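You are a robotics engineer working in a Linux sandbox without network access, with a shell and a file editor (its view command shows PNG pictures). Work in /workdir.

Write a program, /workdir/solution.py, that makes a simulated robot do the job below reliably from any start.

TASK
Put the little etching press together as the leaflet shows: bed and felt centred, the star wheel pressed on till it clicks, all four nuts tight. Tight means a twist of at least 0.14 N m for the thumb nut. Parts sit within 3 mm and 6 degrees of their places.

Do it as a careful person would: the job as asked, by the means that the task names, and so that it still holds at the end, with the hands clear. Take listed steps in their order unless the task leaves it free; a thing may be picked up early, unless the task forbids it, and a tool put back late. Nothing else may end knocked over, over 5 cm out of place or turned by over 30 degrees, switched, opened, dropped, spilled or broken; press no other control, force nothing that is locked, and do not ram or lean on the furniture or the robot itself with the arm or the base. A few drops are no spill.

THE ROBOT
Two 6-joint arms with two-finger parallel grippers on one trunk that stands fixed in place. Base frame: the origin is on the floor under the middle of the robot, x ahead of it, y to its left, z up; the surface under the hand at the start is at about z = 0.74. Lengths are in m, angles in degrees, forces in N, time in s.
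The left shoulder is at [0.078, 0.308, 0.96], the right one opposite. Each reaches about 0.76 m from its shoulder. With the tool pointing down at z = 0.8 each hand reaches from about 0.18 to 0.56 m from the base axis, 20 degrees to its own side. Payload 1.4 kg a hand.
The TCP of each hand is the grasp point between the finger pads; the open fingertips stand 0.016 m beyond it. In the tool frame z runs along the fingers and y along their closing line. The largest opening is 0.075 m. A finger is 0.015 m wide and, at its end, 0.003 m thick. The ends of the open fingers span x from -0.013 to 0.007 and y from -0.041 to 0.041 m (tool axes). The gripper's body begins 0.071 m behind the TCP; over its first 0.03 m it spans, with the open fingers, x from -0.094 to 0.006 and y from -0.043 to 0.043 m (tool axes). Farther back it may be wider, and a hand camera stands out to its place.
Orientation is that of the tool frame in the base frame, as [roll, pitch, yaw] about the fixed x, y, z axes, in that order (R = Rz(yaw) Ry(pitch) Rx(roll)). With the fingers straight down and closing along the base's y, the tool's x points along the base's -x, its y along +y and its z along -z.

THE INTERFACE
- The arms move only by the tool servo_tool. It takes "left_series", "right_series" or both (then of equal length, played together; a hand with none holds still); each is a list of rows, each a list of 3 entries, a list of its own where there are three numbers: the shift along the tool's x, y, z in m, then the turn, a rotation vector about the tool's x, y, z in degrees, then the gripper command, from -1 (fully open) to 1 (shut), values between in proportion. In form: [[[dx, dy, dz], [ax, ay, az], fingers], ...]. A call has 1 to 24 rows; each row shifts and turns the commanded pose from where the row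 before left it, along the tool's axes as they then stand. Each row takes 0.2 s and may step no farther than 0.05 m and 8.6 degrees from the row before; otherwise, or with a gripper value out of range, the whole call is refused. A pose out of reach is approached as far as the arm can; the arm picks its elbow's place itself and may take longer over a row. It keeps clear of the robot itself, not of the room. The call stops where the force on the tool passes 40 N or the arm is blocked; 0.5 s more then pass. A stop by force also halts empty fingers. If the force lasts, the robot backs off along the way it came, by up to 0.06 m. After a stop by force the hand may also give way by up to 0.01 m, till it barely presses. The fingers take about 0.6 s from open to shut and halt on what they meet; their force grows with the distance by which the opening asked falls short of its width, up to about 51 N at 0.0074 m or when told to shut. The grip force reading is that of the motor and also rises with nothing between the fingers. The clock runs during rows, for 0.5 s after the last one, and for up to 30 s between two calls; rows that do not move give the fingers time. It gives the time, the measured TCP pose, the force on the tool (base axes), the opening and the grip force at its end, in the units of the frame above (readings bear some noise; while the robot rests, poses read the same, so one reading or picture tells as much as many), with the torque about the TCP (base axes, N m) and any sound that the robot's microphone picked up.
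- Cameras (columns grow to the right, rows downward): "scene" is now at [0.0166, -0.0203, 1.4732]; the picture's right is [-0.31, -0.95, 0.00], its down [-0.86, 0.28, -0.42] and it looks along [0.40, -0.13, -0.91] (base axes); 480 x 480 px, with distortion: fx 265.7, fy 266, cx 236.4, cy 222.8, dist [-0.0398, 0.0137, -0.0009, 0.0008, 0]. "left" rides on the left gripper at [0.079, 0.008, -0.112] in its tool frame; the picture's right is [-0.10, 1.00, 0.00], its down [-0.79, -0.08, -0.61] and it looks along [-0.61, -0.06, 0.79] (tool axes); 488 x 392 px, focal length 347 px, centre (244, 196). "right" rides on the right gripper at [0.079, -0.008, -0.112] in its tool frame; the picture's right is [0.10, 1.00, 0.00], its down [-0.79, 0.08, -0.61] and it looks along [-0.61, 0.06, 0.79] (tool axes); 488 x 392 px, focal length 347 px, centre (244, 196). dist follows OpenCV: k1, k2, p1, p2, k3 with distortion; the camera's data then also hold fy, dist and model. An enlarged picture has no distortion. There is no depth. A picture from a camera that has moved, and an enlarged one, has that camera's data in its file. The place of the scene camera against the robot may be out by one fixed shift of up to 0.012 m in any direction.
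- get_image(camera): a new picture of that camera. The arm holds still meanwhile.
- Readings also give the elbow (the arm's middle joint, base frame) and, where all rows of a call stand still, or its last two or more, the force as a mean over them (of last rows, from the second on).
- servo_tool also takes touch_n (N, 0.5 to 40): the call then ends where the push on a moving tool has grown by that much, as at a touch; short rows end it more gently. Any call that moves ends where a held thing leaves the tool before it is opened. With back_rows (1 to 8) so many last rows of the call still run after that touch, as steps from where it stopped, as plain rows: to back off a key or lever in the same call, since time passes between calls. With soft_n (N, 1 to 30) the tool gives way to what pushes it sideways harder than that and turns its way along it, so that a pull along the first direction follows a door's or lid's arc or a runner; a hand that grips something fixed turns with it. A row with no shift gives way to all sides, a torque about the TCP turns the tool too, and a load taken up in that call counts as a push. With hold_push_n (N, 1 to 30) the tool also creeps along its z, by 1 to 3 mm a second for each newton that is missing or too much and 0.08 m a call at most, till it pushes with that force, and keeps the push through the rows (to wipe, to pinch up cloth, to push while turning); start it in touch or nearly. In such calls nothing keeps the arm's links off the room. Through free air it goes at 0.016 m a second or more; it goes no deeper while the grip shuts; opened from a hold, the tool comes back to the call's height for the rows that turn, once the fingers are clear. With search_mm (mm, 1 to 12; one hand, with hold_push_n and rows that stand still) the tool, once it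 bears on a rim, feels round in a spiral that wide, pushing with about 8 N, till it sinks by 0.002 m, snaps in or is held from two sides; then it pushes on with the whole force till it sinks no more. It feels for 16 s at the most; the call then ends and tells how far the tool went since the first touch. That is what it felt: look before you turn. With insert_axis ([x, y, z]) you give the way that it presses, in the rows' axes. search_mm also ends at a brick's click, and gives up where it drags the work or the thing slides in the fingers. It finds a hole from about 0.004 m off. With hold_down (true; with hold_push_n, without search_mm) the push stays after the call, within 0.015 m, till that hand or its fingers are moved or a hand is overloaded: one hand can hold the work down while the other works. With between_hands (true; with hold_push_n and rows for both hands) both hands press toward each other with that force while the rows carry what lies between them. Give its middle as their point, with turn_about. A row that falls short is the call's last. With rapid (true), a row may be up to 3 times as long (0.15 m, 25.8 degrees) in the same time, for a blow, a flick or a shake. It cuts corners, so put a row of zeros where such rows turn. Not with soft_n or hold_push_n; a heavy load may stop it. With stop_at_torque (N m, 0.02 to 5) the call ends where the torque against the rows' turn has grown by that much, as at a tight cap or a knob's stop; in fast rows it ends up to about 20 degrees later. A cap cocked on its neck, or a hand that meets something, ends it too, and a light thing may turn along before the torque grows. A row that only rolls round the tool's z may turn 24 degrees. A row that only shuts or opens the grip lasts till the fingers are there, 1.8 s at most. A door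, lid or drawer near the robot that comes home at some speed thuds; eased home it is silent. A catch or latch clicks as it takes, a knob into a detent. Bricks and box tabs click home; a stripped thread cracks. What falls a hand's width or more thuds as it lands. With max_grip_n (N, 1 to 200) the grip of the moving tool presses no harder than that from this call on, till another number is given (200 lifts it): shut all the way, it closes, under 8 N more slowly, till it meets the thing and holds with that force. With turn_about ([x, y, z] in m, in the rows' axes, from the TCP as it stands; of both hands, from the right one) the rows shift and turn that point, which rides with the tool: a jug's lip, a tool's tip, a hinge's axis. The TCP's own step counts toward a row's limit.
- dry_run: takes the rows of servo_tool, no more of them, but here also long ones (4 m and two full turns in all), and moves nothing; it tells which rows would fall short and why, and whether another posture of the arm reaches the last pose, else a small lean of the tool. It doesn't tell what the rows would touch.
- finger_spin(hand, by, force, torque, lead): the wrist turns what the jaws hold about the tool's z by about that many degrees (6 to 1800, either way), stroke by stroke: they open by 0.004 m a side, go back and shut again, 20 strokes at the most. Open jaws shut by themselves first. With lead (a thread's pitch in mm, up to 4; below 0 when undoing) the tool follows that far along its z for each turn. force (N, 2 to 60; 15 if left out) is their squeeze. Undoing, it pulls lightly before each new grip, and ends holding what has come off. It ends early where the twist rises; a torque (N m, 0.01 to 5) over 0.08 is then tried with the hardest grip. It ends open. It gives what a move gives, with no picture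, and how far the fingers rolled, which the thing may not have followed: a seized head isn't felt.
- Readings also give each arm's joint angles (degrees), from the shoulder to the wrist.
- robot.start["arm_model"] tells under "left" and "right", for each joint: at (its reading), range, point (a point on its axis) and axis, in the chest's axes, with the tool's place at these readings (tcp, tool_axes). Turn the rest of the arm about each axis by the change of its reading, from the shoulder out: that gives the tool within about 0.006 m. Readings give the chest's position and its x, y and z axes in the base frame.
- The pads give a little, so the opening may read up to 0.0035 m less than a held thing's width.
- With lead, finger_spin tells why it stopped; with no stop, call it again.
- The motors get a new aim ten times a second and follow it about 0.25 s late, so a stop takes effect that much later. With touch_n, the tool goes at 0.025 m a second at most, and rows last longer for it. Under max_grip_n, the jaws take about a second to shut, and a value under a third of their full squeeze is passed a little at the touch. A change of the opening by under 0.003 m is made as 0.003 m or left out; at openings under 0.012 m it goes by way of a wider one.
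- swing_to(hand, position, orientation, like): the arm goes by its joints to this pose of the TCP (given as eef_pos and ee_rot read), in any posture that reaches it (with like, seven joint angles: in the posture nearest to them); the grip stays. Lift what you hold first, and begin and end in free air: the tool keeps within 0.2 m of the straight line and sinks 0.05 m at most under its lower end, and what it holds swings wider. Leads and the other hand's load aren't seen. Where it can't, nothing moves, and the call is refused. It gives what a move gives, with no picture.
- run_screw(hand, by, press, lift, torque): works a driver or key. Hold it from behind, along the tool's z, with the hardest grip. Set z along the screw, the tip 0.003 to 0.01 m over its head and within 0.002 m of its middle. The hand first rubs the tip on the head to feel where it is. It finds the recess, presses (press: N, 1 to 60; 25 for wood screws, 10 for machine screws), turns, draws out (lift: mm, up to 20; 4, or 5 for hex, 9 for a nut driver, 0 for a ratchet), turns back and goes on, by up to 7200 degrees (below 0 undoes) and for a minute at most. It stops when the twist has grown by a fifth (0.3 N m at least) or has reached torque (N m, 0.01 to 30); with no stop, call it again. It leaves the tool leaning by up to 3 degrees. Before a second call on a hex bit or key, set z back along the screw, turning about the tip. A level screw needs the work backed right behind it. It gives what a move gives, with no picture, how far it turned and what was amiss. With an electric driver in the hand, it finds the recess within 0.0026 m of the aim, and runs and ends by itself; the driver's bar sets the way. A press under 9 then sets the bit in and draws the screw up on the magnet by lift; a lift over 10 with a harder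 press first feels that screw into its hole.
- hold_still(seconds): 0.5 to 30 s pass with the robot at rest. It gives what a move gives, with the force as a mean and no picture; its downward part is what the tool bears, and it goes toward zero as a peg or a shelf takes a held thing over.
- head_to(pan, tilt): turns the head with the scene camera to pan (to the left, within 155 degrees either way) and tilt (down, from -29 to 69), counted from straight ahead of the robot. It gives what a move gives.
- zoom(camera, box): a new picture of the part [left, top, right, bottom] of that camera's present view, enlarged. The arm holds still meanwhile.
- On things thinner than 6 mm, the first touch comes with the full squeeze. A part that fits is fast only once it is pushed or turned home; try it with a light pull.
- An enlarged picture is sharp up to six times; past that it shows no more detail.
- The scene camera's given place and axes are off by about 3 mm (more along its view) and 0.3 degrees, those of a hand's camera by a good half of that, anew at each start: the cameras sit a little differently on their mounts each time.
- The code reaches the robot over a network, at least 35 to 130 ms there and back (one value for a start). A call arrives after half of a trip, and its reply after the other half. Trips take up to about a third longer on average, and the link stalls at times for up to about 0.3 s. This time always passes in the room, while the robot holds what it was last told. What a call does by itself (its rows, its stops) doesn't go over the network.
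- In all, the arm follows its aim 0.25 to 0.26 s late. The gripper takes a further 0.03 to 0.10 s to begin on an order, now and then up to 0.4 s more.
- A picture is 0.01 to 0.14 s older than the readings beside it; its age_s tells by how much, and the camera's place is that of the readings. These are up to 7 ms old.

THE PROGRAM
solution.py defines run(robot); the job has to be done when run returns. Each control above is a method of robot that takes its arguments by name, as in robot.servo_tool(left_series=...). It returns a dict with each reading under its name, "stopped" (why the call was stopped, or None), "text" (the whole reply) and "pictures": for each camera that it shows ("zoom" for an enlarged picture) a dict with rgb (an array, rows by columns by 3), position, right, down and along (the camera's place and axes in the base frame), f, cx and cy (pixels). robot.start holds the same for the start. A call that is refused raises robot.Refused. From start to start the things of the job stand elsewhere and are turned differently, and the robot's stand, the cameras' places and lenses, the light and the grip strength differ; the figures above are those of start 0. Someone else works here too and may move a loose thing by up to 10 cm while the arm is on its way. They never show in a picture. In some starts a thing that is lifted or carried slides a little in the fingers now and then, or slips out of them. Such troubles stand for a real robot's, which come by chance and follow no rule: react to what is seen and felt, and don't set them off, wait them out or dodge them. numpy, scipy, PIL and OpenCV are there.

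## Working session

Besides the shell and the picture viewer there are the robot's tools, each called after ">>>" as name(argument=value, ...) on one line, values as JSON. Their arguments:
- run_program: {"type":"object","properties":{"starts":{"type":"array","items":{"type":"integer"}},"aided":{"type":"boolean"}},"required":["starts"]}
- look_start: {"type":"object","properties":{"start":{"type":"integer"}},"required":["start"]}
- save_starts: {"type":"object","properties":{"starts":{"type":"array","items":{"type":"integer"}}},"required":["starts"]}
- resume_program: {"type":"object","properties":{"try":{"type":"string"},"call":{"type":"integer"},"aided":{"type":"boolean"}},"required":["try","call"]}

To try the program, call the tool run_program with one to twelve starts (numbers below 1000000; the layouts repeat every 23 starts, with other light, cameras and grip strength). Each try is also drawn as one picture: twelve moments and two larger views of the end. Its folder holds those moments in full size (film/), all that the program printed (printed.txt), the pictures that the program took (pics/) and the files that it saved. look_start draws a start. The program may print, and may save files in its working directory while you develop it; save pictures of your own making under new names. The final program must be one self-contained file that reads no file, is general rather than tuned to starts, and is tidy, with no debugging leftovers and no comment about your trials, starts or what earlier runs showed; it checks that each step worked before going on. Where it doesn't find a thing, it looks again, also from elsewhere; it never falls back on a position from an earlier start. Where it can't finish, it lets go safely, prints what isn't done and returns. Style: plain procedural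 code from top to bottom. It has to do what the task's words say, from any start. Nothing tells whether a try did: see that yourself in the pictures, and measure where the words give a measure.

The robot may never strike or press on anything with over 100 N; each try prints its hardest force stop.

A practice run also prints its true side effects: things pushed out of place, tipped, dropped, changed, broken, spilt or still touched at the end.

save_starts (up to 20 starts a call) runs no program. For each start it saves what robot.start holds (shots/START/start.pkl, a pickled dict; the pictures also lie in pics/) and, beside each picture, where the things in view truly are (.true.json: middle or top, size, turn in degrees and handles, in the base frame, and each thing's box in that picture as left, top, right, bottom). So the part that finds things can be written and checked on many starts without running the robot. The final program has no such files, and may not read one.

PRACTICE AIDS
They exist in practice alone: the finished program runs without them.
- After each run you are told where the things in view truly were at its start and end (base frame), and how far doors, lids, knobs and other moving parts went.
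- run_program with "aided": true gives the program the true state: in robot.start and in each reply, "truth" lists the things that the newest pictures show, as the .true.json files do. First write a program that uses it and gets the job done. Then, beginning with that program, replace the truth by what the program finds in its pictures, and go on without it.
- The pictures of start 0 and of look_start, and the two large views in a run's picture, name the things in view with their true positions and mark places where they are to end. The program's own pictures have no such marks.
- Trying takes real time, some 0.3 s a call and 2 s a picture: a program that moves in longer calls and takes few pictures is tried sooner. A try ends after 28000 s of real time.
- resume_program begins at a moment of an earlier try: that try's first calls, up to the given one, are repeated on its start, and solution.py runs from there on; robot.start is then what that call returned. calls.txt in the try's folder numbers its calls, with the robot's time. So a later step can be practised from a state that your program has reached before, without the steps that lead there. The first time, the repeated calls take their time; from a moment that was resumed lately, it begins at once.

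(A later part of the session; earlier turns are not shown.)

```bash
cd /workdir; ls; wc -l src/*; ls runs | tail -20
```

```text
L.sh
S.sh
build.py
dev
ed.py
lint.py
mon.sh
mont.py
pics
runs
shots
solution.py
src
src_033
start0
   214 src/10_geometry.py
   112 src/20_parts.py
    66 src/30_arm.py
   184 src/40_filter.py
   242 src/50_vision.py
   374 src/55_find.py
   311 src/60_motion.py
   203 src/65_survey.py
   250 src/70_grasp.py
   164 src/72_stance.py
   251 src/75_skills.py
   151 src/80_base.py
   245 src/85_seat.py
   263 src/87_fasten.py
    59 src/90_job.py
  3089 total
033_start12
033_start13
033_start17
033_start9
034_start0
034_start15
034_start2
034_start4
034_start5
034_start6
034_start8
034_start9
035_start6
036_start0
037_start18
037_start20
037_start21
037_start22
037_start23
037_start30
```

```bash
cd /workdir; cat src/10*.py src/20*.py
```

```text
"""Put the little etching press together.

Every part has a model made of convex pieces. The models' edges are fitted to the pictures, and one Kalman
filter keeps the poses of all parts together with the errors of both arms and of all cameras. Grasps and paths
are planned against the same models. Lengths are in mm and angles in degrees, except in the calls to the robot.
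"""
import functools
import itertools

import cv2
import numpy as np
from scipy.sparse.csgraph import shortest_path
from scipy.spatial import ConvexHull
from scipy.spatial.transform import Rotation

cv2.setNumThreads(1)
RAD = np.pi / 180
X, Y, Z = np.eye(3)


class Record:
    """Just some named values."""

    def __init__(self, **values):
        self.__dict__.update(values)


class Trouble(Exception):
    """A step did not work out."""


# ---------------------------------------------------------------- poses

def norm(v):
    return np.linalg.norm(v, axis=-1)


def unit(v):
    v = np.asarray(v, float)
    return v / np.maximum(norm(v), 1e-12)[..., None]


def shift(v):
    """The pose (or poses) of a pure translation."""
    v = np.asarray(v, float)
    T = np.zeros(v.shape[:-1] + (4, 4)) + np.eye(4)
    T[..., :3, 3] = v
    return T


def turn(axis, angle=1.0):
    """The pose (or poses) of a pure rotation by the rotation vector axis * angle."""
    v = np.asarray(angle, float)[..., None] * np.asarray(axis, float)
    T = shift(np.zeros(v.shape))
    T[..., :3, :3] = Rotation.from_rotvec(v.reshape(-1, 3), degrees=True).as_matrix().reshape(v.shape + (3,))
    return T


def frame(origin, x, y, z):
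    T = shift(origin + 0 * x + 0 * y + 0 * z)
    T[..., :3, 0], T[..., :3, 1], T[..., :3, 2] = x, y, z
    return T


def inverse(T):
    back = np.zeros(T.shape) + np.eye(4)
    back[..., :3, :3] = np.swapaxes(T[..., :3, :3], -1, -2)
    back[..., :3, 3:] = -back[..., :3, :3] @ T[..., :3, 3:]
    return back


def apply(T, points):
    """Points (n by 3) carried by a pose, or by each of many poses."""
    return points @ np.swapaxes(T[..., :3, :3], -1, -2) + T[..., None, :3, 3]


def spot(T, point=(0, 0, 0)):
    """Where a point given in a frame lies."""
    return T[..., :3, :3] @ np.asarray(point, float) + T[..., :3, 3]


def nudge(T, step):
    """A pose shifted by step[:3] and turned about its own origin by step[3:], both in the outer axes."""
    moved = turn(step[..., 3:]) @ T
    moved[..., :3, 3] = T[..., :3, 3] + step[..., :3]
    return moved


def between(A, B):
    """The step that nudges pose A to pose B."""
    rotation = Rotation.from_matrix(B[..., :3, :3] @ np.swapaxes(A[..., :3, :3], -1, -2))
    return np.concatenate([B[..., :3, 3] - A[..., :3, 3], rotation.as_rotvec(degrees=True)], axis=-1)


def angle_between(a, b):
    return np.arccos(np.clip((unit(a) * unit(b)).sum(-1), -1, 1)) / RAD


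def swing(a, b):
    """The shortest rotation vector that takes direction a to direction b."""
    return unit(np.cross(a + [1e-5, 2e-5, 3e-5], b)) * angle_between(a, b)[..., None]


def across(d):
    """Two unit vectors at right angles to d."""
    a = unit(np.cross(d, Z if abs(d[2]) < 0.9 else X))
    return a, np.cross(d, a)


# ---------------------------------------------------------------- shapes

def prism(outline, low, high, axis=2):
    order = ([2, 0, 1], [0, 2, 1], [0, 1, 2])[axis]
    A, B = (np.array([[a, b, c] for a, b in outline], float)[:, order] for c in (low, high))
    return loft(A, B)


def loft(A, B):
    """The convex piece between two polygons with matching corners."""
    A, B = np.asarray(A, float), np.asarray(B, float)
    lines = [(P[i - 1], P[i]) for P in (A, B) for i in range(len(P))] + list(zip(A, B))
    return dict(lines=lines, ribs=lines, corners=np.r_[A, B])


def box(x0, x1, y0, y1, z0, z1):
    return prism([(x0, y0), (x1, y0), (x1, y1), (x0, y1)], z0, z1)


def circle(centre, axis, radius, count):
    """Points round a circle, and its tangents there."""
    a, b = across(axis)
    t = np.arange(count)[:, None] * 2 * np.pi / count
    return centre + radius * (a * np.cos(t) + b * np.sin(t)), b * np.cos(t) - a * np.sin(t)


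def rod(a, b, radius):
    a, b = np.array(a, float), np.array(b, float)
    axis, count = unit(b - a), 6 if radius < 5 else 12
    A, B = (circle(end, axis, radius, count)[0] for end in (a, b))
    return dict(rods=[(a, b, radius)], rings=[(a, axis, radius), (b, axis, radius)], corners=np.r_[A, B],
                ribs=list(zip(A, B))[::2 if radius < 8 else 1])


def ring(centre, axis, radius):
    """The rim of a hole."""
    return dict(rings=[(np.array(centre, float), axis, radius)])


def ball(centre, radius):
    centre = np.array(centre, float)
    return dict(balls=[(centre, radius)], corners=np.concatenate([circle(centre, d, radius, 8)[0] for d in (X, Y, Z)]))


def along(a, b, step):
    count = max(1, round(norm(b - a) / step))
    return a + (b - a) * ((np.arange(count) + 0.5) / count)[:, None]


def make_shape(pieces, step=1.0):
    """Gather what is needed to draw a shape's edges (sampled every step) and to measure distances to it."""
    def gather(key):
        return [item for piece in pieces for item in piece.get(key, [])]

    edges = [(along(a, b, step), unit(b - a)) for a, b in gather('lines')]
    edges += [circle(c, d, r, max(10, round(2 * np.pi * r / step))) for c, d, r in gather('rings')]
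    hulls = [ConvexHull(piece['corners']).equations for piece in pieces if 'corners' in piece]
    hulls = [planes[np.unique(planes.round(4) + 0, axis=0, return_index=True)[1]] for planes in hulls]
    corners = np.unique(np.array(gather('corners')).round(3), axis=0)
    probes = np.concatenate([corners] + [along(a, b, 5) for a, b in gather('ribs')])
    return Record(points=np.concatenate([p for p, _ in edges]), step=step,
                  tangents=np.concatenate([d + 0 * p for p, d in edges]), rods=gather('rods'), balls=gather('balls'),
                  hulls=hulls, planes=np.concatenate(hulls), starts=np.cumsum([0] + [len(h) for h in hulls[:-1]]),
                  solids=[piece['corners'] for piece in pieces if 'corners' in piece], corners=corners,
                  probes=probes, low=corners.min(0), high=corners.max(0), radius=norm(corners).max())


def outline(shape, eye):
    """Points and tangents of all edges of a shape, with the contours of its round pieces as seen from eye."""
    points, tangents = [shape.points], [shape.tangents]
    for a, b, radius in shape.rods:
        axis = unit(b - a)
        to_eye = eye - a - axis * ((eye - a) @ axis)
        k, out = min(radius / max(norm(to_eye), 1e-6), 0.99), unit(to_eye)
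        for side in (1, -1):
            offset = radius * (out * k + side * np.cross(axis, out) * np.sqrt(1 - k * k))
            points.append(along(a, b, shape.step) + offset)
            tangents.append(axis + 0 * points[-1])
    for centre, radius in shape.balls:
        p, t = circle(centre, unit(eye - centre), radius, round(2 * np.pi * radius / shape.step))
        points.append(p)
        tangents.append(t)
    return np.concatenate(points), np.concatenate(tangents)


def hidden(shape, points, eye, slack=0.12):
    """Whether the shape, shrunk by slack, lies between eye and each point."""
    planes = shape.planes
    at_eye = planes[:, :3] @ eye + planes[:, 3] + slack
    fall = at_eye - (points @ planes[:, :3].T + planes[:, 3] + slack)
    cut = at_eye / np.where(np.abs(fall) < 1e-9, 1e-9, fall)
    entering = fall > -1e-9
    enter = np.maximum.reduceat(np.where(entering, cut, 0), shape.starts, axis=1)
    leave = np.minimum.reduceat(np.where(entering, 1, cut), shape.starts, axis=1)
    return (np.maximum(enter, 0) < np.minimum(leave, 1)).any(1)


def gap(shape, points, most=30.0):
    """The distance of points from a shape (below 0 inside it), up to most."""
    result = np.full(points.shape[:-1], most)
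    near = ((points > shape.low - most) & (points < shape.high + most)).all(-1)
    if near.any():
        close = points[near].T
        result[near] = np.min([(h[:, :3] @ close + h[:, 3:]).max(0) for h in shape.hulls], axis=0).clip(max=most)
    return result


# ---------------------------------------------------------------- the parts

TABLE = 740.0
BOARD = 9.0
SLEEPER = 8.0
FEET = 4.0
ROD_TOP = 151.0
SIGNS = (1, -1)
RODS = [(28 * sx, 38 * sy) for sx in SIGNS for sy in SIGNS]


def base_pieces():
    """Origin under the middle of the plate, which stands on feet; the red mark is on the side of -y."""
    pieces = [box(-104.5, 104.5, -50.2, 50.2, 0, 12), box(-30, 30, -52, -50.2, 2.5, 10.5)]
    pieces += [dict(corners=box(-98, 98, -46, 46, -FEET, 0)['corners'])]
    pieces += [rod([x, y, 12], [x, y, ROD_TOP - 0.5], 2.73) for x, y in RODS]
    for x, y in itertools.product((78, -78), (35, -35)):
        pieces.append(box(x - 8.5, x + 8.5, y - 4.9, y + 4.9, 12, 58.5))
        for s in SIGNS:
            prong = [(x + s * 3.5, 58.5), (x + s * 8.5, 58.5), (x + s * 8.5, 68), (x + s * 5.5, 68), (x + s * 3.5, 65)]
            pieces.append(prism(prong, y - 4.9, y + 4.9, axis=1))
    return pieces


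def cheek_pieces():
    pieces = [box(-6.5, 6.5, -8, 8, 0, 35)]
    for s in SIGNS:
        column = [(s * 6.5, 0), (s * 39, 0), (s * 39, 112), (s * 8.5, 112), (s * 6.5, 109)]
        pieces += [prism(column, -8, 8, axis=1), ring([s * 28, 0, 112], Z, 3.4), ring([s * 28, 0, 0], Z, 3.4)]
    return pieces


def roller_pieces(*lengths):
    return [rod([0, a, 0], [0, b, 0], radius) for a, b, radius in lengths]


def wheel_pieces():
    """Origin at the mouth of the hub's hole."""
    pieces = [rod([0, 0, 0], [0, 0, 32], 11)]
    for d in (X, Y, -X, -Y):
        pieces += [rod(10.7 * d + 16 * Z, 41 * d + 16 * Z, 3), ball(46 * d + 16 * Z, 6)]
    return pieces


def block_pieces():
    return [box(-6, 6, -8, 8, -14, 14), box(-10, 10, 8.7, 11.5, -4, 14), box(-10, 10, -11.5, -8.7, -4, 14)]


def bridge_pieces():
    return [box(-39, 39, -8, 8, -5, 5)] + [ring([x, 0, z], Z, 3.4) for x in (28, -28) for z in (5, -5)]


def nut_pieces():
    """A twelve-sided head over a round collar."""
    corners = [(12 * np.cos(a), 12 * np.sin(a)) for a in np.arange(12) * 30 * RAD]
    head = prism(corners, -3, 7)
    head.update(lines=head['lines'][:24], rods=[(-3 * Z, 7 * Z, 11.85)])
    return [head, rod(-7 * Z, -3 * Z, 7), ring([0, 0, 7], Z, 3.1), ring([0, 0, -7], Z, 3.1)]


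SHAPES = dict(
    base=make_shape(base_pieces(), 2),
    cheek=make_shape(cheek_pieces(), 1.5),
    guide=make_shape(roller_pieces((-29, 29, 7), (-41, -29, 3), (29, 41, 3))),
    drive=make_shape(roller_pieces((-29, 29, 15), (-58, -29, 6), (29, 47, 6), (-70, -58, 4))),
    wheel=make_shape(wheel_pieces()),
    bed=make_shape([box(-100, 100, -28, 28, -5, 5)], 1.5),
    felt=make_shape([box(-70, 70, -27, 27, -2.5, 2.5)], 1.5),
    top=make_shape(roller_pieces((-29, 29, 15), (-47, -29, 6), (29, 47, 6))),
    block=make_shape(block_pieces(), 0.7),
    bridge=make_shape(bridge_pieces()),
    nut=make_shape(nut_pieces(), 0.7))

SWEPT_WHEEL = make_shape([rod([0, 0, 0], [0, 0, 32], 11), rod([0, 0, 10], [0, 0, 22], 53)], 20)
PLATE = [box(-105, 105, -52, 52, -3, 70), box(-42, 42, -52, 52, 0, 156)]
FOOTPRINTS = [make_shape(PLATE, 50), make_shape(PLATE + [box(-22, 22, -82, -52, 1, 105), box(-53, 53, -90, -52, 12, 95)], 50)]

# The places of the parts in the frame of the base.
SEATS = dict(
    cheek=[shift([0, y, 12]) for y in (38, -38)],
    guide=[shift([x, 0, 62]) for x in (78, -78)],
    drive=[shift([0, 0, 54])],
    wheel=[shift([0, -57, 54]) @ turn(X, 90)],
    bed=[shift([0, 0, 74])],
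    felt=[shift([0, 0, 81.5])],
    top=[shift([0, 0, 99])],
    block=[shift([0, y, 119]) for y in (38, -38)],
    bridge=[shift([0, y, 138]) for y in (38, -38)],
    nut=[shift([x, y, 150]) for x, y in RODS])

# Height of a finger along the tool's z, its extent in x there and its thickness.
FINGER = [(16, -5, 7, 3), (6, -14, 7.4, 5.5), (-12, -27, 8, 10.5), (-30, -42, 9, 17), (-44, -60, 9.5, 22),
          (-55, -94, 10, 30), (-68, -94, 10, 30)]
WIDEST = 75.0
PINCH = np.array([-2, 0, 8.])


@functools.cache
def gripper_shape(opening, with_camera=True):
    """The gripper in the tool's frame, for an opening in whole mm."""
    pieces = [box(-94, 19, -50, 50, -88, -68), box(-88, -68, -15, 15, -109, -88),
              rod([-44, 0, -88], [-44, 0, -200], 31)]
    if with_camera:
        pieces += [box(-13, 80, -14, 14, -128, -108), box(72, 107, -26, 26, -141, -115)]
    for s in SIGNS:
        inner = s * opening / 2
        slices = [[(x0, inner, z), (x1, inner, z), (x1, inner + s * t, z), (x0, inner + s * t, z)]
                  for z, x0, x1, t in FINGER]
        pieces += [loft(a, b) for a, b in zip(slices, slices[1:])]
    return make_shape(pieces, 20)
```

```bash
cd /workdir; cat src/70*.py src/72*.py
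```

```text
# ---------------------------------------------------------------- choosing grasps

# How far out from its seat a part first meets the press, and how far out it may be let go.
ENTRY = dict(cheek=139, guide=13, drive=85, bed=55, felt=45, top=40, block=19, bridge=18, nut=8, wheel=13)
DROPS = dict(drive=(0, 18, 22, 26, 30, 34, 38), top=(0, 3, 6), felt=(0, 2, 4), bed=(0, 2), block=(0, 3, 6), guide=(0, 3, 6), nut=(6.5,))
ROLLERS = ('guide', 'top', 'drive')
SKEWS = np.array([(0, 0), (8, 0), (-8, 0), (0, 8), (0, -8), (7, 7), (7, -7), (-7, 7), (-7, -7), (16, 0), (-16, 0)])


def sites(kind):
    """Where a part may be pinched, but for its symmetries: the middle, the closing line, the width and a cost."""
    if kind == 'base':
        return [([78, y * s, z], axis, width, 0) for s in SIGNS for z in (48, 56)
                for y, axis, width in ((35, Y, 9.8), (35, X, 17), (39, X, 17))]
    if kind == 'cheek':
        return [([22.75, 0, z], X, 32.5, 0) for z in (104, 98)] + [([18, 0, z], Y, 16, 2) for z in (100, 60)]
    if kind in ROLLERS:
        return [([0, y, 0], X, 14 if kind == 'guide' else 30, abs(y) / 10)
                for y in dict(guide=(0, 8, 19), top=(0, 8), drive=(0, 8, -8))[kind]]
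    if kind == 'wheel':
        return [([0, 0, z], unit([1, 1, 0]), 22, abs(z - 26) / 3) for z in (28, 26)]
    if kind in ('bed', 'felt'):
        half = SHAPES[kind].high
        return [([x, 0, 0], Y, 2 * half[1], x / 30) for x in (0, 50, 56, 62, 75, 88) if x < half[0] - 7]
    if kind == 'bridge':
        return [([x, 0, z], Y, 16, x / 8 + z / 2) for x in (0, 12) for z in (0, 2)] + [([0, y, 0], Z, 10, 1) for y in (0, 4)]
    if kind == 'block':
        return [([x, 0, z], Y, 23, x / 4 + abs(z - 6) / 6) for x in (0, 4) for z in (9, 5, 0)] + \
            [([0, y, z], X, 20, 2) for y in (0, 9) for z in (10, 5, 0)] + [([0, 0, 0], Z, 28, 1)]
    return [([0, 0, z], turn(Z, 15)[:3, 0], 23.2, abs(z - 2) / 3) for z in (2, 4)]


@functools.cache
def grasps(kind):
    """The poses of the tool in a part's frame with which it can be held, with their depths, widths and costs."""
    found = []
    for centre, axis, width, cost in sites(kind):
        a = across(axis)[0]
        around = frame(np.array(centre, float), a, axis, np.cross(a, axis)) @ turn(Y, np.arange(0, 360, 10))
        around = np.concatenate([around, around @ turn(Z, 180)])
        around = around[around[:, 2, 2] < 0] if kind in ROLLERS else around
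        for depth, shallowness in ((15, 6), (12, 1.2), (8, 0), (2, 0.2)):
            tools = around @ shift([0.4 * (16 - depth) - 1, 0, -depth])
            free = apart(gripper_shape(round(width + 6)), tools, SHAPES[kind], np.eye(4), 3) > 1.8
            found += [(tool, depth, width, cost + shallowness) for tool in tools[free]]
    return Record(**dict(zip(('poses', 'depths', 'widths', 'costs'), map(np.array, zip(*found)))))


def symmetries(kind, fine=False):
    """All turns of a part that leave it as it is; with fine, all after which it sits in its seat just as well."""
    if kind in ROLLERS:
        spins = turn(Y, np.arange(0, 360, 10))
        return spins if kind == 'drive' else np.concatenate([spins, turn(Z, 180) @ spins])
    if kind == 'nut' or kind == 'wheel' and fine:
        return turn(Z, np.arange(0, 360, 15 if fine else 30))
    return twins(kind, np.eye(4), None)


def way_out(kind):
    """The direction in which a part comes off the press, in the base's frame."""
    return -Y if kind == 'wheel' else Z


def reach_cost(arm, tools, moves=()):
    """A cost for tool poses (infinite if they are out of reach) that also have to be reached after the moves."""
    lean = angle_between(tools[..., :3, 2], -Z)
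    margin = np.zeros(lean.shape)
    near = lean < 80
    for move in [0 * Z, *moves]:
        if near.any():
            now = leeway(arm, shift(np.broadcast_to(move, lean.shape + (3,))[near]) @ tools[near])
            margin[near] = np.where(margin[near] > 0, np.minimum(margin[near], now), now)
            near = margin > 2
    cost = 0.03 * (16 - margin).clip(0) ** 2 + 0.4 * (7 - margin).clip(0) ** 2 + (lean / 35) ** 2
    return np.where(near, cost, np.inf)


def room_cost(tools, widths, things, moves):
    """A cost for how near the open gripper comes to things at these poses and after the moves."""
    cost = np.zeros(len(tools))
    for width in np.unique(widths.round()):
        some = np.flatnonzero(widths.round() == width)
        shape = gripper_shape(int(min(width + 7, WIDEST)))
        room = clearance(shape, tools[some], things, 7)
        for move in moves:
            free = room > 1
            room[free] = np.minimum(room[free], clearance(shape, shift(move) @ tools[some[free]], things, 7))
        cost[some] = np.where(room > 1, 0.25 * (7 - room) ** 2, np.inf)
    return cost


def fingertips(tools, widths):
    """The corners of the open fingers' ends."""
    return np.stack([spot(tools, [x, 0, 16]) + s * (np.asarray(widths)[..., None] / 2 + 5) * tools[..., :3, 1]
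                     for x in (-5, 7) for s in SIGNS])


def ground_cost(tools, widths):
    """A cost for how near the fingertips come to the ground, and to where they have met something unseen."""
    tips = fingertips(tools, widths)
    room = (tips[..., 2] - ground(tips)).min(0)
    bumps = sum(3 * np.exp(-(norm(tips - bump) / 9) ** 2).sum(0) for bump in world.bumps)
    return np.where(room > 0.8, 0.25 * (7 - room).clip(0) ** 2 + bumps, np.inf)


def cheapest(costs, count):
    """The indices of so many of the least finite costs."""
    order = np.argsort(costs, axis=None, kind='stable')[:count]
    return order[np.isfinite(costs.flat[order])]


def picks(arm, part, T, costs, enough=12):
    """The best ways to take a part that lies at T, with these costs for its grasps; skewed ones if need be."""
    options, things, found = grasps(part.kind), obstacles(arm, [part]), []
    usable = np.flatnonzero(np.isfinite(costs))
    pivots = shift(options.depths[usable, None] * Z)
    for skews in (SKEWS[:1], SKEWS[1:] if part.kind not in ROLLERS + ('base', 'cheek') else SKEWS[:0]):
        if not len(usable) or not len(skews) or found and min(pick.own for pick in found) < 9:
            break
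        square = symmetries(part.kind)[:, None] @ options.poses[usable]
        holds = square @ pivots @ turn(np.c_[skews[:, 0], 0 * skews[:, 0], skews[:, 1]])[:, None, None] @ inverse(pivots)
        skew, _, which = np.indices(holds.shape[:3]).reshape(3, -1)
        holds, square = holds.reshape(-1, 4, 4), np.broadcast_to(square, holds.shape).reshape(-1, 4, 4)
        widths = options.widths[usable[which]] + norm(skews[skew]) / 2
        own = reach_cost(arm, T @ holds, [30 * Z]) + norm(skews[skew]) / 3
        own[options.depths[usable[which]] + widths / 2 * np.sin(np.abs(skews[skew, 0]) * RAD) > 15.5] = np.inf
        rough = own + costs[usable[which]] + ground_cost(T @ holds, widths)
        count = len(found)
        for batch in np.array_split(cheapest(rough, 1200), 12):
            room = room_cost(T @ holds[batch], widths[batch], things, [15 * Z, 35 * Z])
            for i, extra in zip(batch, room):
                if extra < np.inf and apart(gripper_shape(round(widths[i] + 6)), shift(np.arange(0, 91, 6)[:, None] * Z)
                                            @ T @ holds[i], part.shape, T, 3).min() > 0.8:
                    found.append(Record(cost=own[i] + costs[usable[which[i]]] + extra, own=own[i] + extra, arm=arm,
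                                        index=usable[which[i]], hold=holds[i], square=square[i], span=widths[i],
                                        width=options.widths[usable[which[i]]]))
            if len(found) >= count + enough:
                break
    return sorted(found, key=lambda pick: pick.cost)


def entry_cost(kind, tools, widths, things, out):
    """The costs of the room that the gripper has on its way to these poses at a seat, and the heights to let go at."""
    costs, drops = np.full(len(tools), np.inf), np.zeros(len(tools))
    todo = np.arange(len(tools))
    for drop in DROPS.get(kind, [0]):
        moves = [(ENTRY[kind] + 15 - drop) * share * out for share in (0.3, 0.65, 1)]
        cost = room_cost(shift(drop * out) @ tools[todo], widths[todo], things, moves) + drop / 3
        better = cost < costs[todo]
        costs[todo[better]], drops[todo[better]] = cost[better], drop
        todo = todo[costs[todo] > drop / 3 + 2]
    return costs, drops


@functools.cache
def ways(kind, number):
    """The poses of the tool in the base's frame that bring a part to a seat, with their grasps and costs."""
    B, options = shift((TABLE + FEET) * Z), grasps(kind)
    order = list(SEATS)
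    things = [(SHAPES['base'], B), (make_shape([box(-400, 400, -400, 400, 0, BOARD + 6)], 400), shift(TABLE * Z))]
    things += [(SWEPT_WHEEL if other_kind == 'wheel' else SHAPES[other_kind], B @ seat)
               for other_kind in order[:order.index(kind) + 1] for i, seat in enumerate(SEATS[other_kind])
               if (other_kind, i) != (kind, number)]
    tools = (SEATS[kind][number] @ symmetries(kind, True))[:, None] @ options.poses
    steep = tools[..., 2, 2] < -dict(nut=0.76, wheel=0.4).get(kind, 0.55)
    tools, index = tools[steep], np.nonzero(steep)[1]
    costs = entry_cost(kind, B @ tools, options.widths[index], things, way_out(kind))[0]
    good = np.isfinite(costs)
    return Record(tools=tools[good], index=index[good], costs=costs[good])


def about_rod(tools, angle):
    """Poses of the tool at a nut, in the base's frame, turned clockwise about the nut's rod."""
    rods = shift(np.sign(spot(tools)) * [*RODS[0], 0])
    return rods @ turn(Z, -np.asarray(angle)) @ inverse(rods) @ tools


def push_lead(arm, u, B):
    """By how many degrees for each newton the joints' aims have to lead, to push the wheel along its shaft."""
    hub, way = spot(B, spot(SEATS['wheel'][0])), B[..., :3, 1]
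    torques = [(np.cross(hub - spot(T), way) * (T[..., :3, :3] @ axis)).sum(-1) for T, axis in zip(links(arm, u), JOINT_AXES)]
    return np.stack(torques, -1) / 1000 / STIFFNESS


def work_cost(arm, kind, B, tools, stroke=60):
    """A cost for reaching these poses of the tool at a seat, with the base at B, and for pushing or turning there."""
    out = (B[..., :3, :3] @ way_out(kind)) * (ENTRY[kind] + 20)
    if kind == 'nut':
        return sum(reach_cost(arm, B @ about_rod(tools, stroke * share), [out]) for share in (0, 0.5, 1))
    costs = reach_cost(arm, B @ tools, [out])
    near = np.isfinite(costs)
    if kind == 'wheel' and near.any():
        u = solve(arm, (B @ tools)[near])
        lead = 32 * push_lead(arm, u, np.broadcast_to(B, near.shape + (4, 4))[near])
        costs[near] += (norm(lead) / 10) ** 2 + (3 - leeway(arm, forward(arm, u + lead))).clip(0)
        bracing = zip(np.moveaxis(brace_costs(other(arm), B), -1, 0), crowding(tools))
        costs += functools.reduce(np.minimum, (reach + crowd for reach, crowd in bracing), 35)
    return costs


def seat_costs(arm, kind, number, B):
    """For each grasp, the cost of taking a part to a seat with it."""
    way, costs = ways(kind, number), np.full(len(grasps(kind).costs), np.inf)
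    np.minimum.at(costs, way.index, way.costs + work_cost(arm, kind, B, way.tools))
    return costs + grasps(kind).costs


def seat_plan(arm, part, number, hold, width):
    """The best turn in its seat for a part that is held so, and the height to let go at; or None."""
    B, seats = where(world.base), SEATS[part.kind][number] @ symmetries(part.kind, True)
    costs = work_cost(arm, part.kind, B, seats @ hold)
    near = cheapest(costs, 40)
    room, drops = entry_cost(part.kind, B @ seats[near] @ hold, np.full(len(near), width), obstacles(arm, [part]),
                             B[:3, :3] @ way_out(part.kind))
    for i in cheapest(costs[near] + room, 1):
        return Record(number=number, seat=seats[near[i]], drop=drops[i], cost=costs[near[i]] + room[i])


def direct_picks(part, number, T):
    """The ways to take a part from the pose T straight to a seat, the best first."""
    found = [pick for arm in world.arms for pick in picks(arm, part, T, seat_costs(arm, part.kind, number, where(world.base)))]
    return sorted(found, key=lambda pick: pick.cost)


@functools.cache
def braces():
    """The poses of the tool, in the base's frame, whose shut fingers hold the press down by a cheek; and their costs."""
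    B = shift((TABLE + FEET) * Z)
    x, y, against, aside, heading = np.array(list(itertools.product(
        (-15.5, 15.5), (-38, 38), (-15, 0, 15, 30), (-25, -12, 0, 12, 25), range(0, 360, 45)))).T
    tools = (shift(np.c_[x, y, 124 + 0 * x]) @ turn(X, -against) @ turn(Y, aside) @ pointing(heading)
             @ shift([-1, 0, -16]))
    things = [(SHAPES['base'], B)] + [(SHAPES['cheek'], B @ seat) for seat in SEATS['cheek']]
    costs = room_cost(B @ shift(8 * Z) @ tools, np.full(len(tools), -7), things, [20 * Z, 45 * Z]) / 2
    costs += (against / 25) ** 2 + (aside / 17) ** 2 + 2 * (against < 0)
    return Record(tools=tools[costs < 6], costs=costs[costs < 6])


def crowding(tools):
    """For each brace and each of these poses of the hand at the wheel, a cost for how near the two hands come."""
    centres, radii = np.array([[90, 0, -128], [-40, 0, -80], [-44, 0, -170], [0, 0, -25]]), np.array([32, 60, 50, 28])
    ways_across = apply(braces().tools, centres)[:, None, :, None] - apply(tools, centres)[:, None]
    return (25 - (norm(ways_across) - radii - radii[:, None]).min((2, 3))).clip(0) ** 2 / 60


def brace_costs(arm, B):
    """For each brace, the cost of reaching it with the base at B."""
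    return reach_cost(arm, B[..., None, :, :] @ braces().tools, [40 * Z]) + braces().costs


# ---------------------------------------------------------------- choosing where the base stands and where to put things down

def stands_safely(poses, margin):
    return inside_table(apply(poses, np.array([[x, y, 0] for x in (98, -98) for y in (46, -46)]))).min(-1) > margin


def base_room(poses, things, wheel):
    """The clearance of the base at these poses, with its wheel if asked, from the things."""
    room = np.full(len(poses), 20.0)
    for shape, T in things:
        room = np.minimum(room, apart(FOOTPRINTS[wheel], poses, shape, T, 20))
    return room


def stances():
    """Poses for the base on the bare table: for each heading and side, the nearest that is safe and two behind it."""
    centre, fixed = spot(where(world.base)), [(body.shape, body.T) for body in world.boards + world.fixtures]
    found = []
    for yaw in range(0, 360, 15):
        for y in np.arange(-180, 181, 20) + centre[1].round(-1):
            row = shift([[x, y, TABLE + FEET] for x in range(260, 620, 6)]) @ turn(Z, yaw)
            found += list(row[stands_safely(row, 7)][:11:5])
    found = np.array(found)
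    return found[base_room(found, fixed, False) > 8]


def stance_costs(kind, number, poses):
    """The cost of bringing a loose part of a kind to a seat, for each of these poses of the base."""
    options, way = grasps(kind), ways(kind, number)
    best = np.full(len(poses), np.inf)
    for arm in world.arms:
        lying_at = [where(part) for part in parts_of(kind) if part.found and not part.seated]
        takes = [reach_cost(arm, (T @ symmetries(kind))[:, None] @ options.poses, [30 * Z]).min(0) for T in lying_at]
        regrasp = dict(cheek=25, wheel=32, drive=16, top=14).get(kind, 8)
        costs = way.costs + (options.costs + np.mean(np.minimum(takes or [np.zeros(len(options.costs))], regrasp), axis=0))[way.index]
        order = cheapest(costs, len(costs))
        some = order[np.unique((way.tools[order, :3, :3] * 3).round().reshape(-1, 9), axis=0, return_index=True)[1]]
        best = np.minimum(best, (costs[some] + work_cost(arm, kind, poses[:, None], way.tools[some])).min(1))
    if list(SEATS).index(kind) >= list(SEATS).index('wheel'):
        best[base_room(poses, [(body.shape, body.T) for body in world.boards + world.fixtures], True) < 6] = np.inf
    return best.clip(max=200) + (45 - inside_table(spot(poses, spot(SEATS[kind][number]))).clip(max=45)) / 20


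def mounted():
    return [part for part in world.parts if part.seated]


def open_seats(kind):
    return [number for number in range(len(SEATS[kind])) if number not in [part.number for part in parts_of(kind) if part.seated]]


@functools.cache
def handles():
    """The grasps on the posts of the bare base: their poses, widths, costs and corners (0 to 3)."""
    options, B = grasps('base'), shift((TABLE + FEET) * Z)
    steep = np.flatnonzero((options.poses[:, 2, 2] < -0.45) & (options.costs < 1))
    poses = (symmetries('base')[:, None] @ options.poses[steep]).reshape(-1, 4, 4)
    widths, costs = np.tile(options.widths[steep], 2), np.tile(options.costs[steep], 2)
    costs = costs + room_cost(B @ poses, widths, [(SHAPES['base'], B)], [15 * Z, 35 * Z, 70 * Z])
    good = costs < 8
    return Record(poses=poses[good], widths=widths[good], costs=costs[good], corners=(poses[good, :2, 3] > 0) @ [2, 1])


def yaw_of(T):
    return np.arctan2(T[..., 1, 0], T[..., 0, 0]) / RAD


def carry_costs(poses):
    """For each two of these poses of the base, the cost of carrying it between them by two opposite posts."""
    options = handles()
    left, right = (reach_cost(arm, poses[:, None] @ options.poses, [25 * Z]) + options.costs for arm in world.arms)

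    def at_both(costs):
        return np.array([np.maximum(costs, row).min(1, initial=np.inf) for row in costs])

    reach = np.min([at_both(left[:, options.corners == k]) + at_both(right[:, options.corners == 3 - k]) for k in range(4)], axis=0)
    turned = np.abs((yaw_of(poses)[:, None] - yaw_of(poses) + 180) % 360 - 180)
    return np.where(turned < 106, 14 + reach / 2 + turned / 40 + norm(spot(poses)[:, None] - spot(poses)) / 100, np.inf)


def job_costs(poses):
    """The cost of the whole job for each of these poses of the base."""
    return sum(stance_costs(kind, number, poses) for kind in SEATS for number in range(len(SEATS[kind])))


def better_stances(places, costs):
    """Poses to carry the base to next, on its way to the best of the places; none if it may as well stay."""
    here = flat(where(world.base))[None]
    poses, costs = np.concatenate([here, places]), np.r_[job_costs(here), costs]
    hops = carry_costs(poses)
    hops[0], hops[:, 0] = hops[0].clip(max=45), np.inf
    to_go = (shortest_path(hops) + costs).min(1)
    better = cheapest(hops[0] + to_go, 12)
    return poses[better[to_go[better] < to_go[0]]] if to_go[0] < costs[0] else []


def free_places(part, shunned):
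    """Poses in which a part can be put down on open, level ground, clear of the shunned shapes too."""
    things = [(body.shape, where(body)) for body in world.parts + world.fixtures if body is not part and body.found]
    things += shunned + world.racks
    spots = np.array(list(itertools.product(range(240, 600, 12), range(-620, 621, 12), [TABLE + BOARD + 3])), float)
    reach = np.min([norm((spots - SHOULDER * [1, side, 1])[:, :2]) for side in SIGNS], axis=0)
    spots = spots[(reach > 230) & (reach < 500) & (inside_table(spots) > 40)]
    room = np.min([gap(shape, apply(inverse(T), spots), 90) for shape, T in things], axis=0)
    yaws = turn(Z, np.arange(0, 360, 30) if part.kind != 'nut' else [0])
    ways_to_lie = [(rest, yaws if rest[2, 2] ** 2 > 0.9 else turn(Z, np.arange(0, 360, 30))) for rest in rests(part.kind)]
    turns = np.concatenate([spins @ rest for rest, spins in ways_to_lie[:dict(nut=3, block=4, bridge=2).get(part.kind, 1)]])
    turns = turns @ shift(-(part.shape.low + part.shape.high) / 2)
    found, spacing = [], np.full(len(spots), np.inf)
    for i in np.argsort(-room.clip(max=70) - inside_table(spots).clip(max=70) / 3):
        if room[i] > 30 and spacing[i] > 40 and len(found) < 40:
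            poses = grounded(part.shape, shift(spots[i]) @ turns)
            rim = apply(poses, part.shape.corners * 1.1 + 4 * np.sign(part.shape.corners))
            level = (np.ptp(ground(rim), axis=1) == 0) & (inside_table(rim).min(1) > 15)
            if level.any():
                poses = poses[level]
                found.append(poses[np.min([apart(part.shape, poses, shape, T, 20) for shape, T in things], axis=0) > 16])
                spacing = np.minimum(spacing, norm(spots - spots[i]))
    return np.concatenate(found + [np.zeros((0, 4, 4))])


def lying_costs(arm, kind, places, index):
    """The costs of reaching the grasps with these indices on a part at each of the places."""
    options = grasps(kind)
    tools = places[:, None, None] @ symmetries(kind)[:, None] @ options.poses[index]
    return (reach_cost(arm, tools, [30 * Z]) + ground_cost(tools, options.widths[index])).min(1)


def onward_costs(part, places, B):
    """The cost of getting a part from each of the places to a seat, with the base at B."""
    best = 40 + angle_between(places[:, :3, 2], Z) / 5 * (part.kind not in ROLLERS)
    for arm in world.arms:
        costs = np.min([seat_costs(arm, part.kind, number, B) for number in open_seats(part.kind)], axis=0)
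        depths = grasps(part.kind).depths
        index = np.concatenate([cheapest(np.where(depths == depth, costs, np.inf), 12) for depth in np.unique(depths)])
        if len(index):
            best = np.minimum(best, (costs[index] + lying_costs(arm, part.kind, places, index)).min(1))
    return best


def place_plan(arm, part, hold, width, places, onward):
    """The best of the places to put down a part that is held so (with a cost); or None."""
    poses = (places[:, None] @ symmetries(part.kind)).reshape(-1, 4, 4)
    costs = np.repeat(onward, len(poses) // len(places)) + reach_cost(arm, poses @ hold, [30 * Z])
    near = cheapest(costs + ground_cost(poses @ hold, width), 60)
    total = costs[near] + room_cost(poses[near] @ hold, np.full(len(near), width), obstacles(arm, [part]), [30 * Z])
    for i in cheapest(total, 1):
        return Record(T=poses[near[i]], cost=total[i])


def detour_picks(part, places, onward):
    """The ways to take a part to one of the places, the best first."""
    options, found = grasps(part.kind), []
    for arm in world.arms:
        near = reach_cost(arm, (where(part) @ symmetries(part.kind))[:, None] @ options.poses).min(0)
        index = cheapest(np.minimum(near, 30) + options.costs, 4000 // len(symmetries(part.kind)))
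        costs = np.full(len(options.costs), np.inf)
        for some in np.array_split(cheapest(onward + np.arange(len(onward)) % 7 / 7, 150), 10):
            totals = onward[some, None] + lying_costs(arm, part.kind, places[some], index)
            costs[index] = np.minimum(costs[index], totals.min(0, initial=np.inf))
        found += picks(arm, part, where(part), costs + options.costs)
    return sorted(found, key=lambda pick: pick.cost)
```

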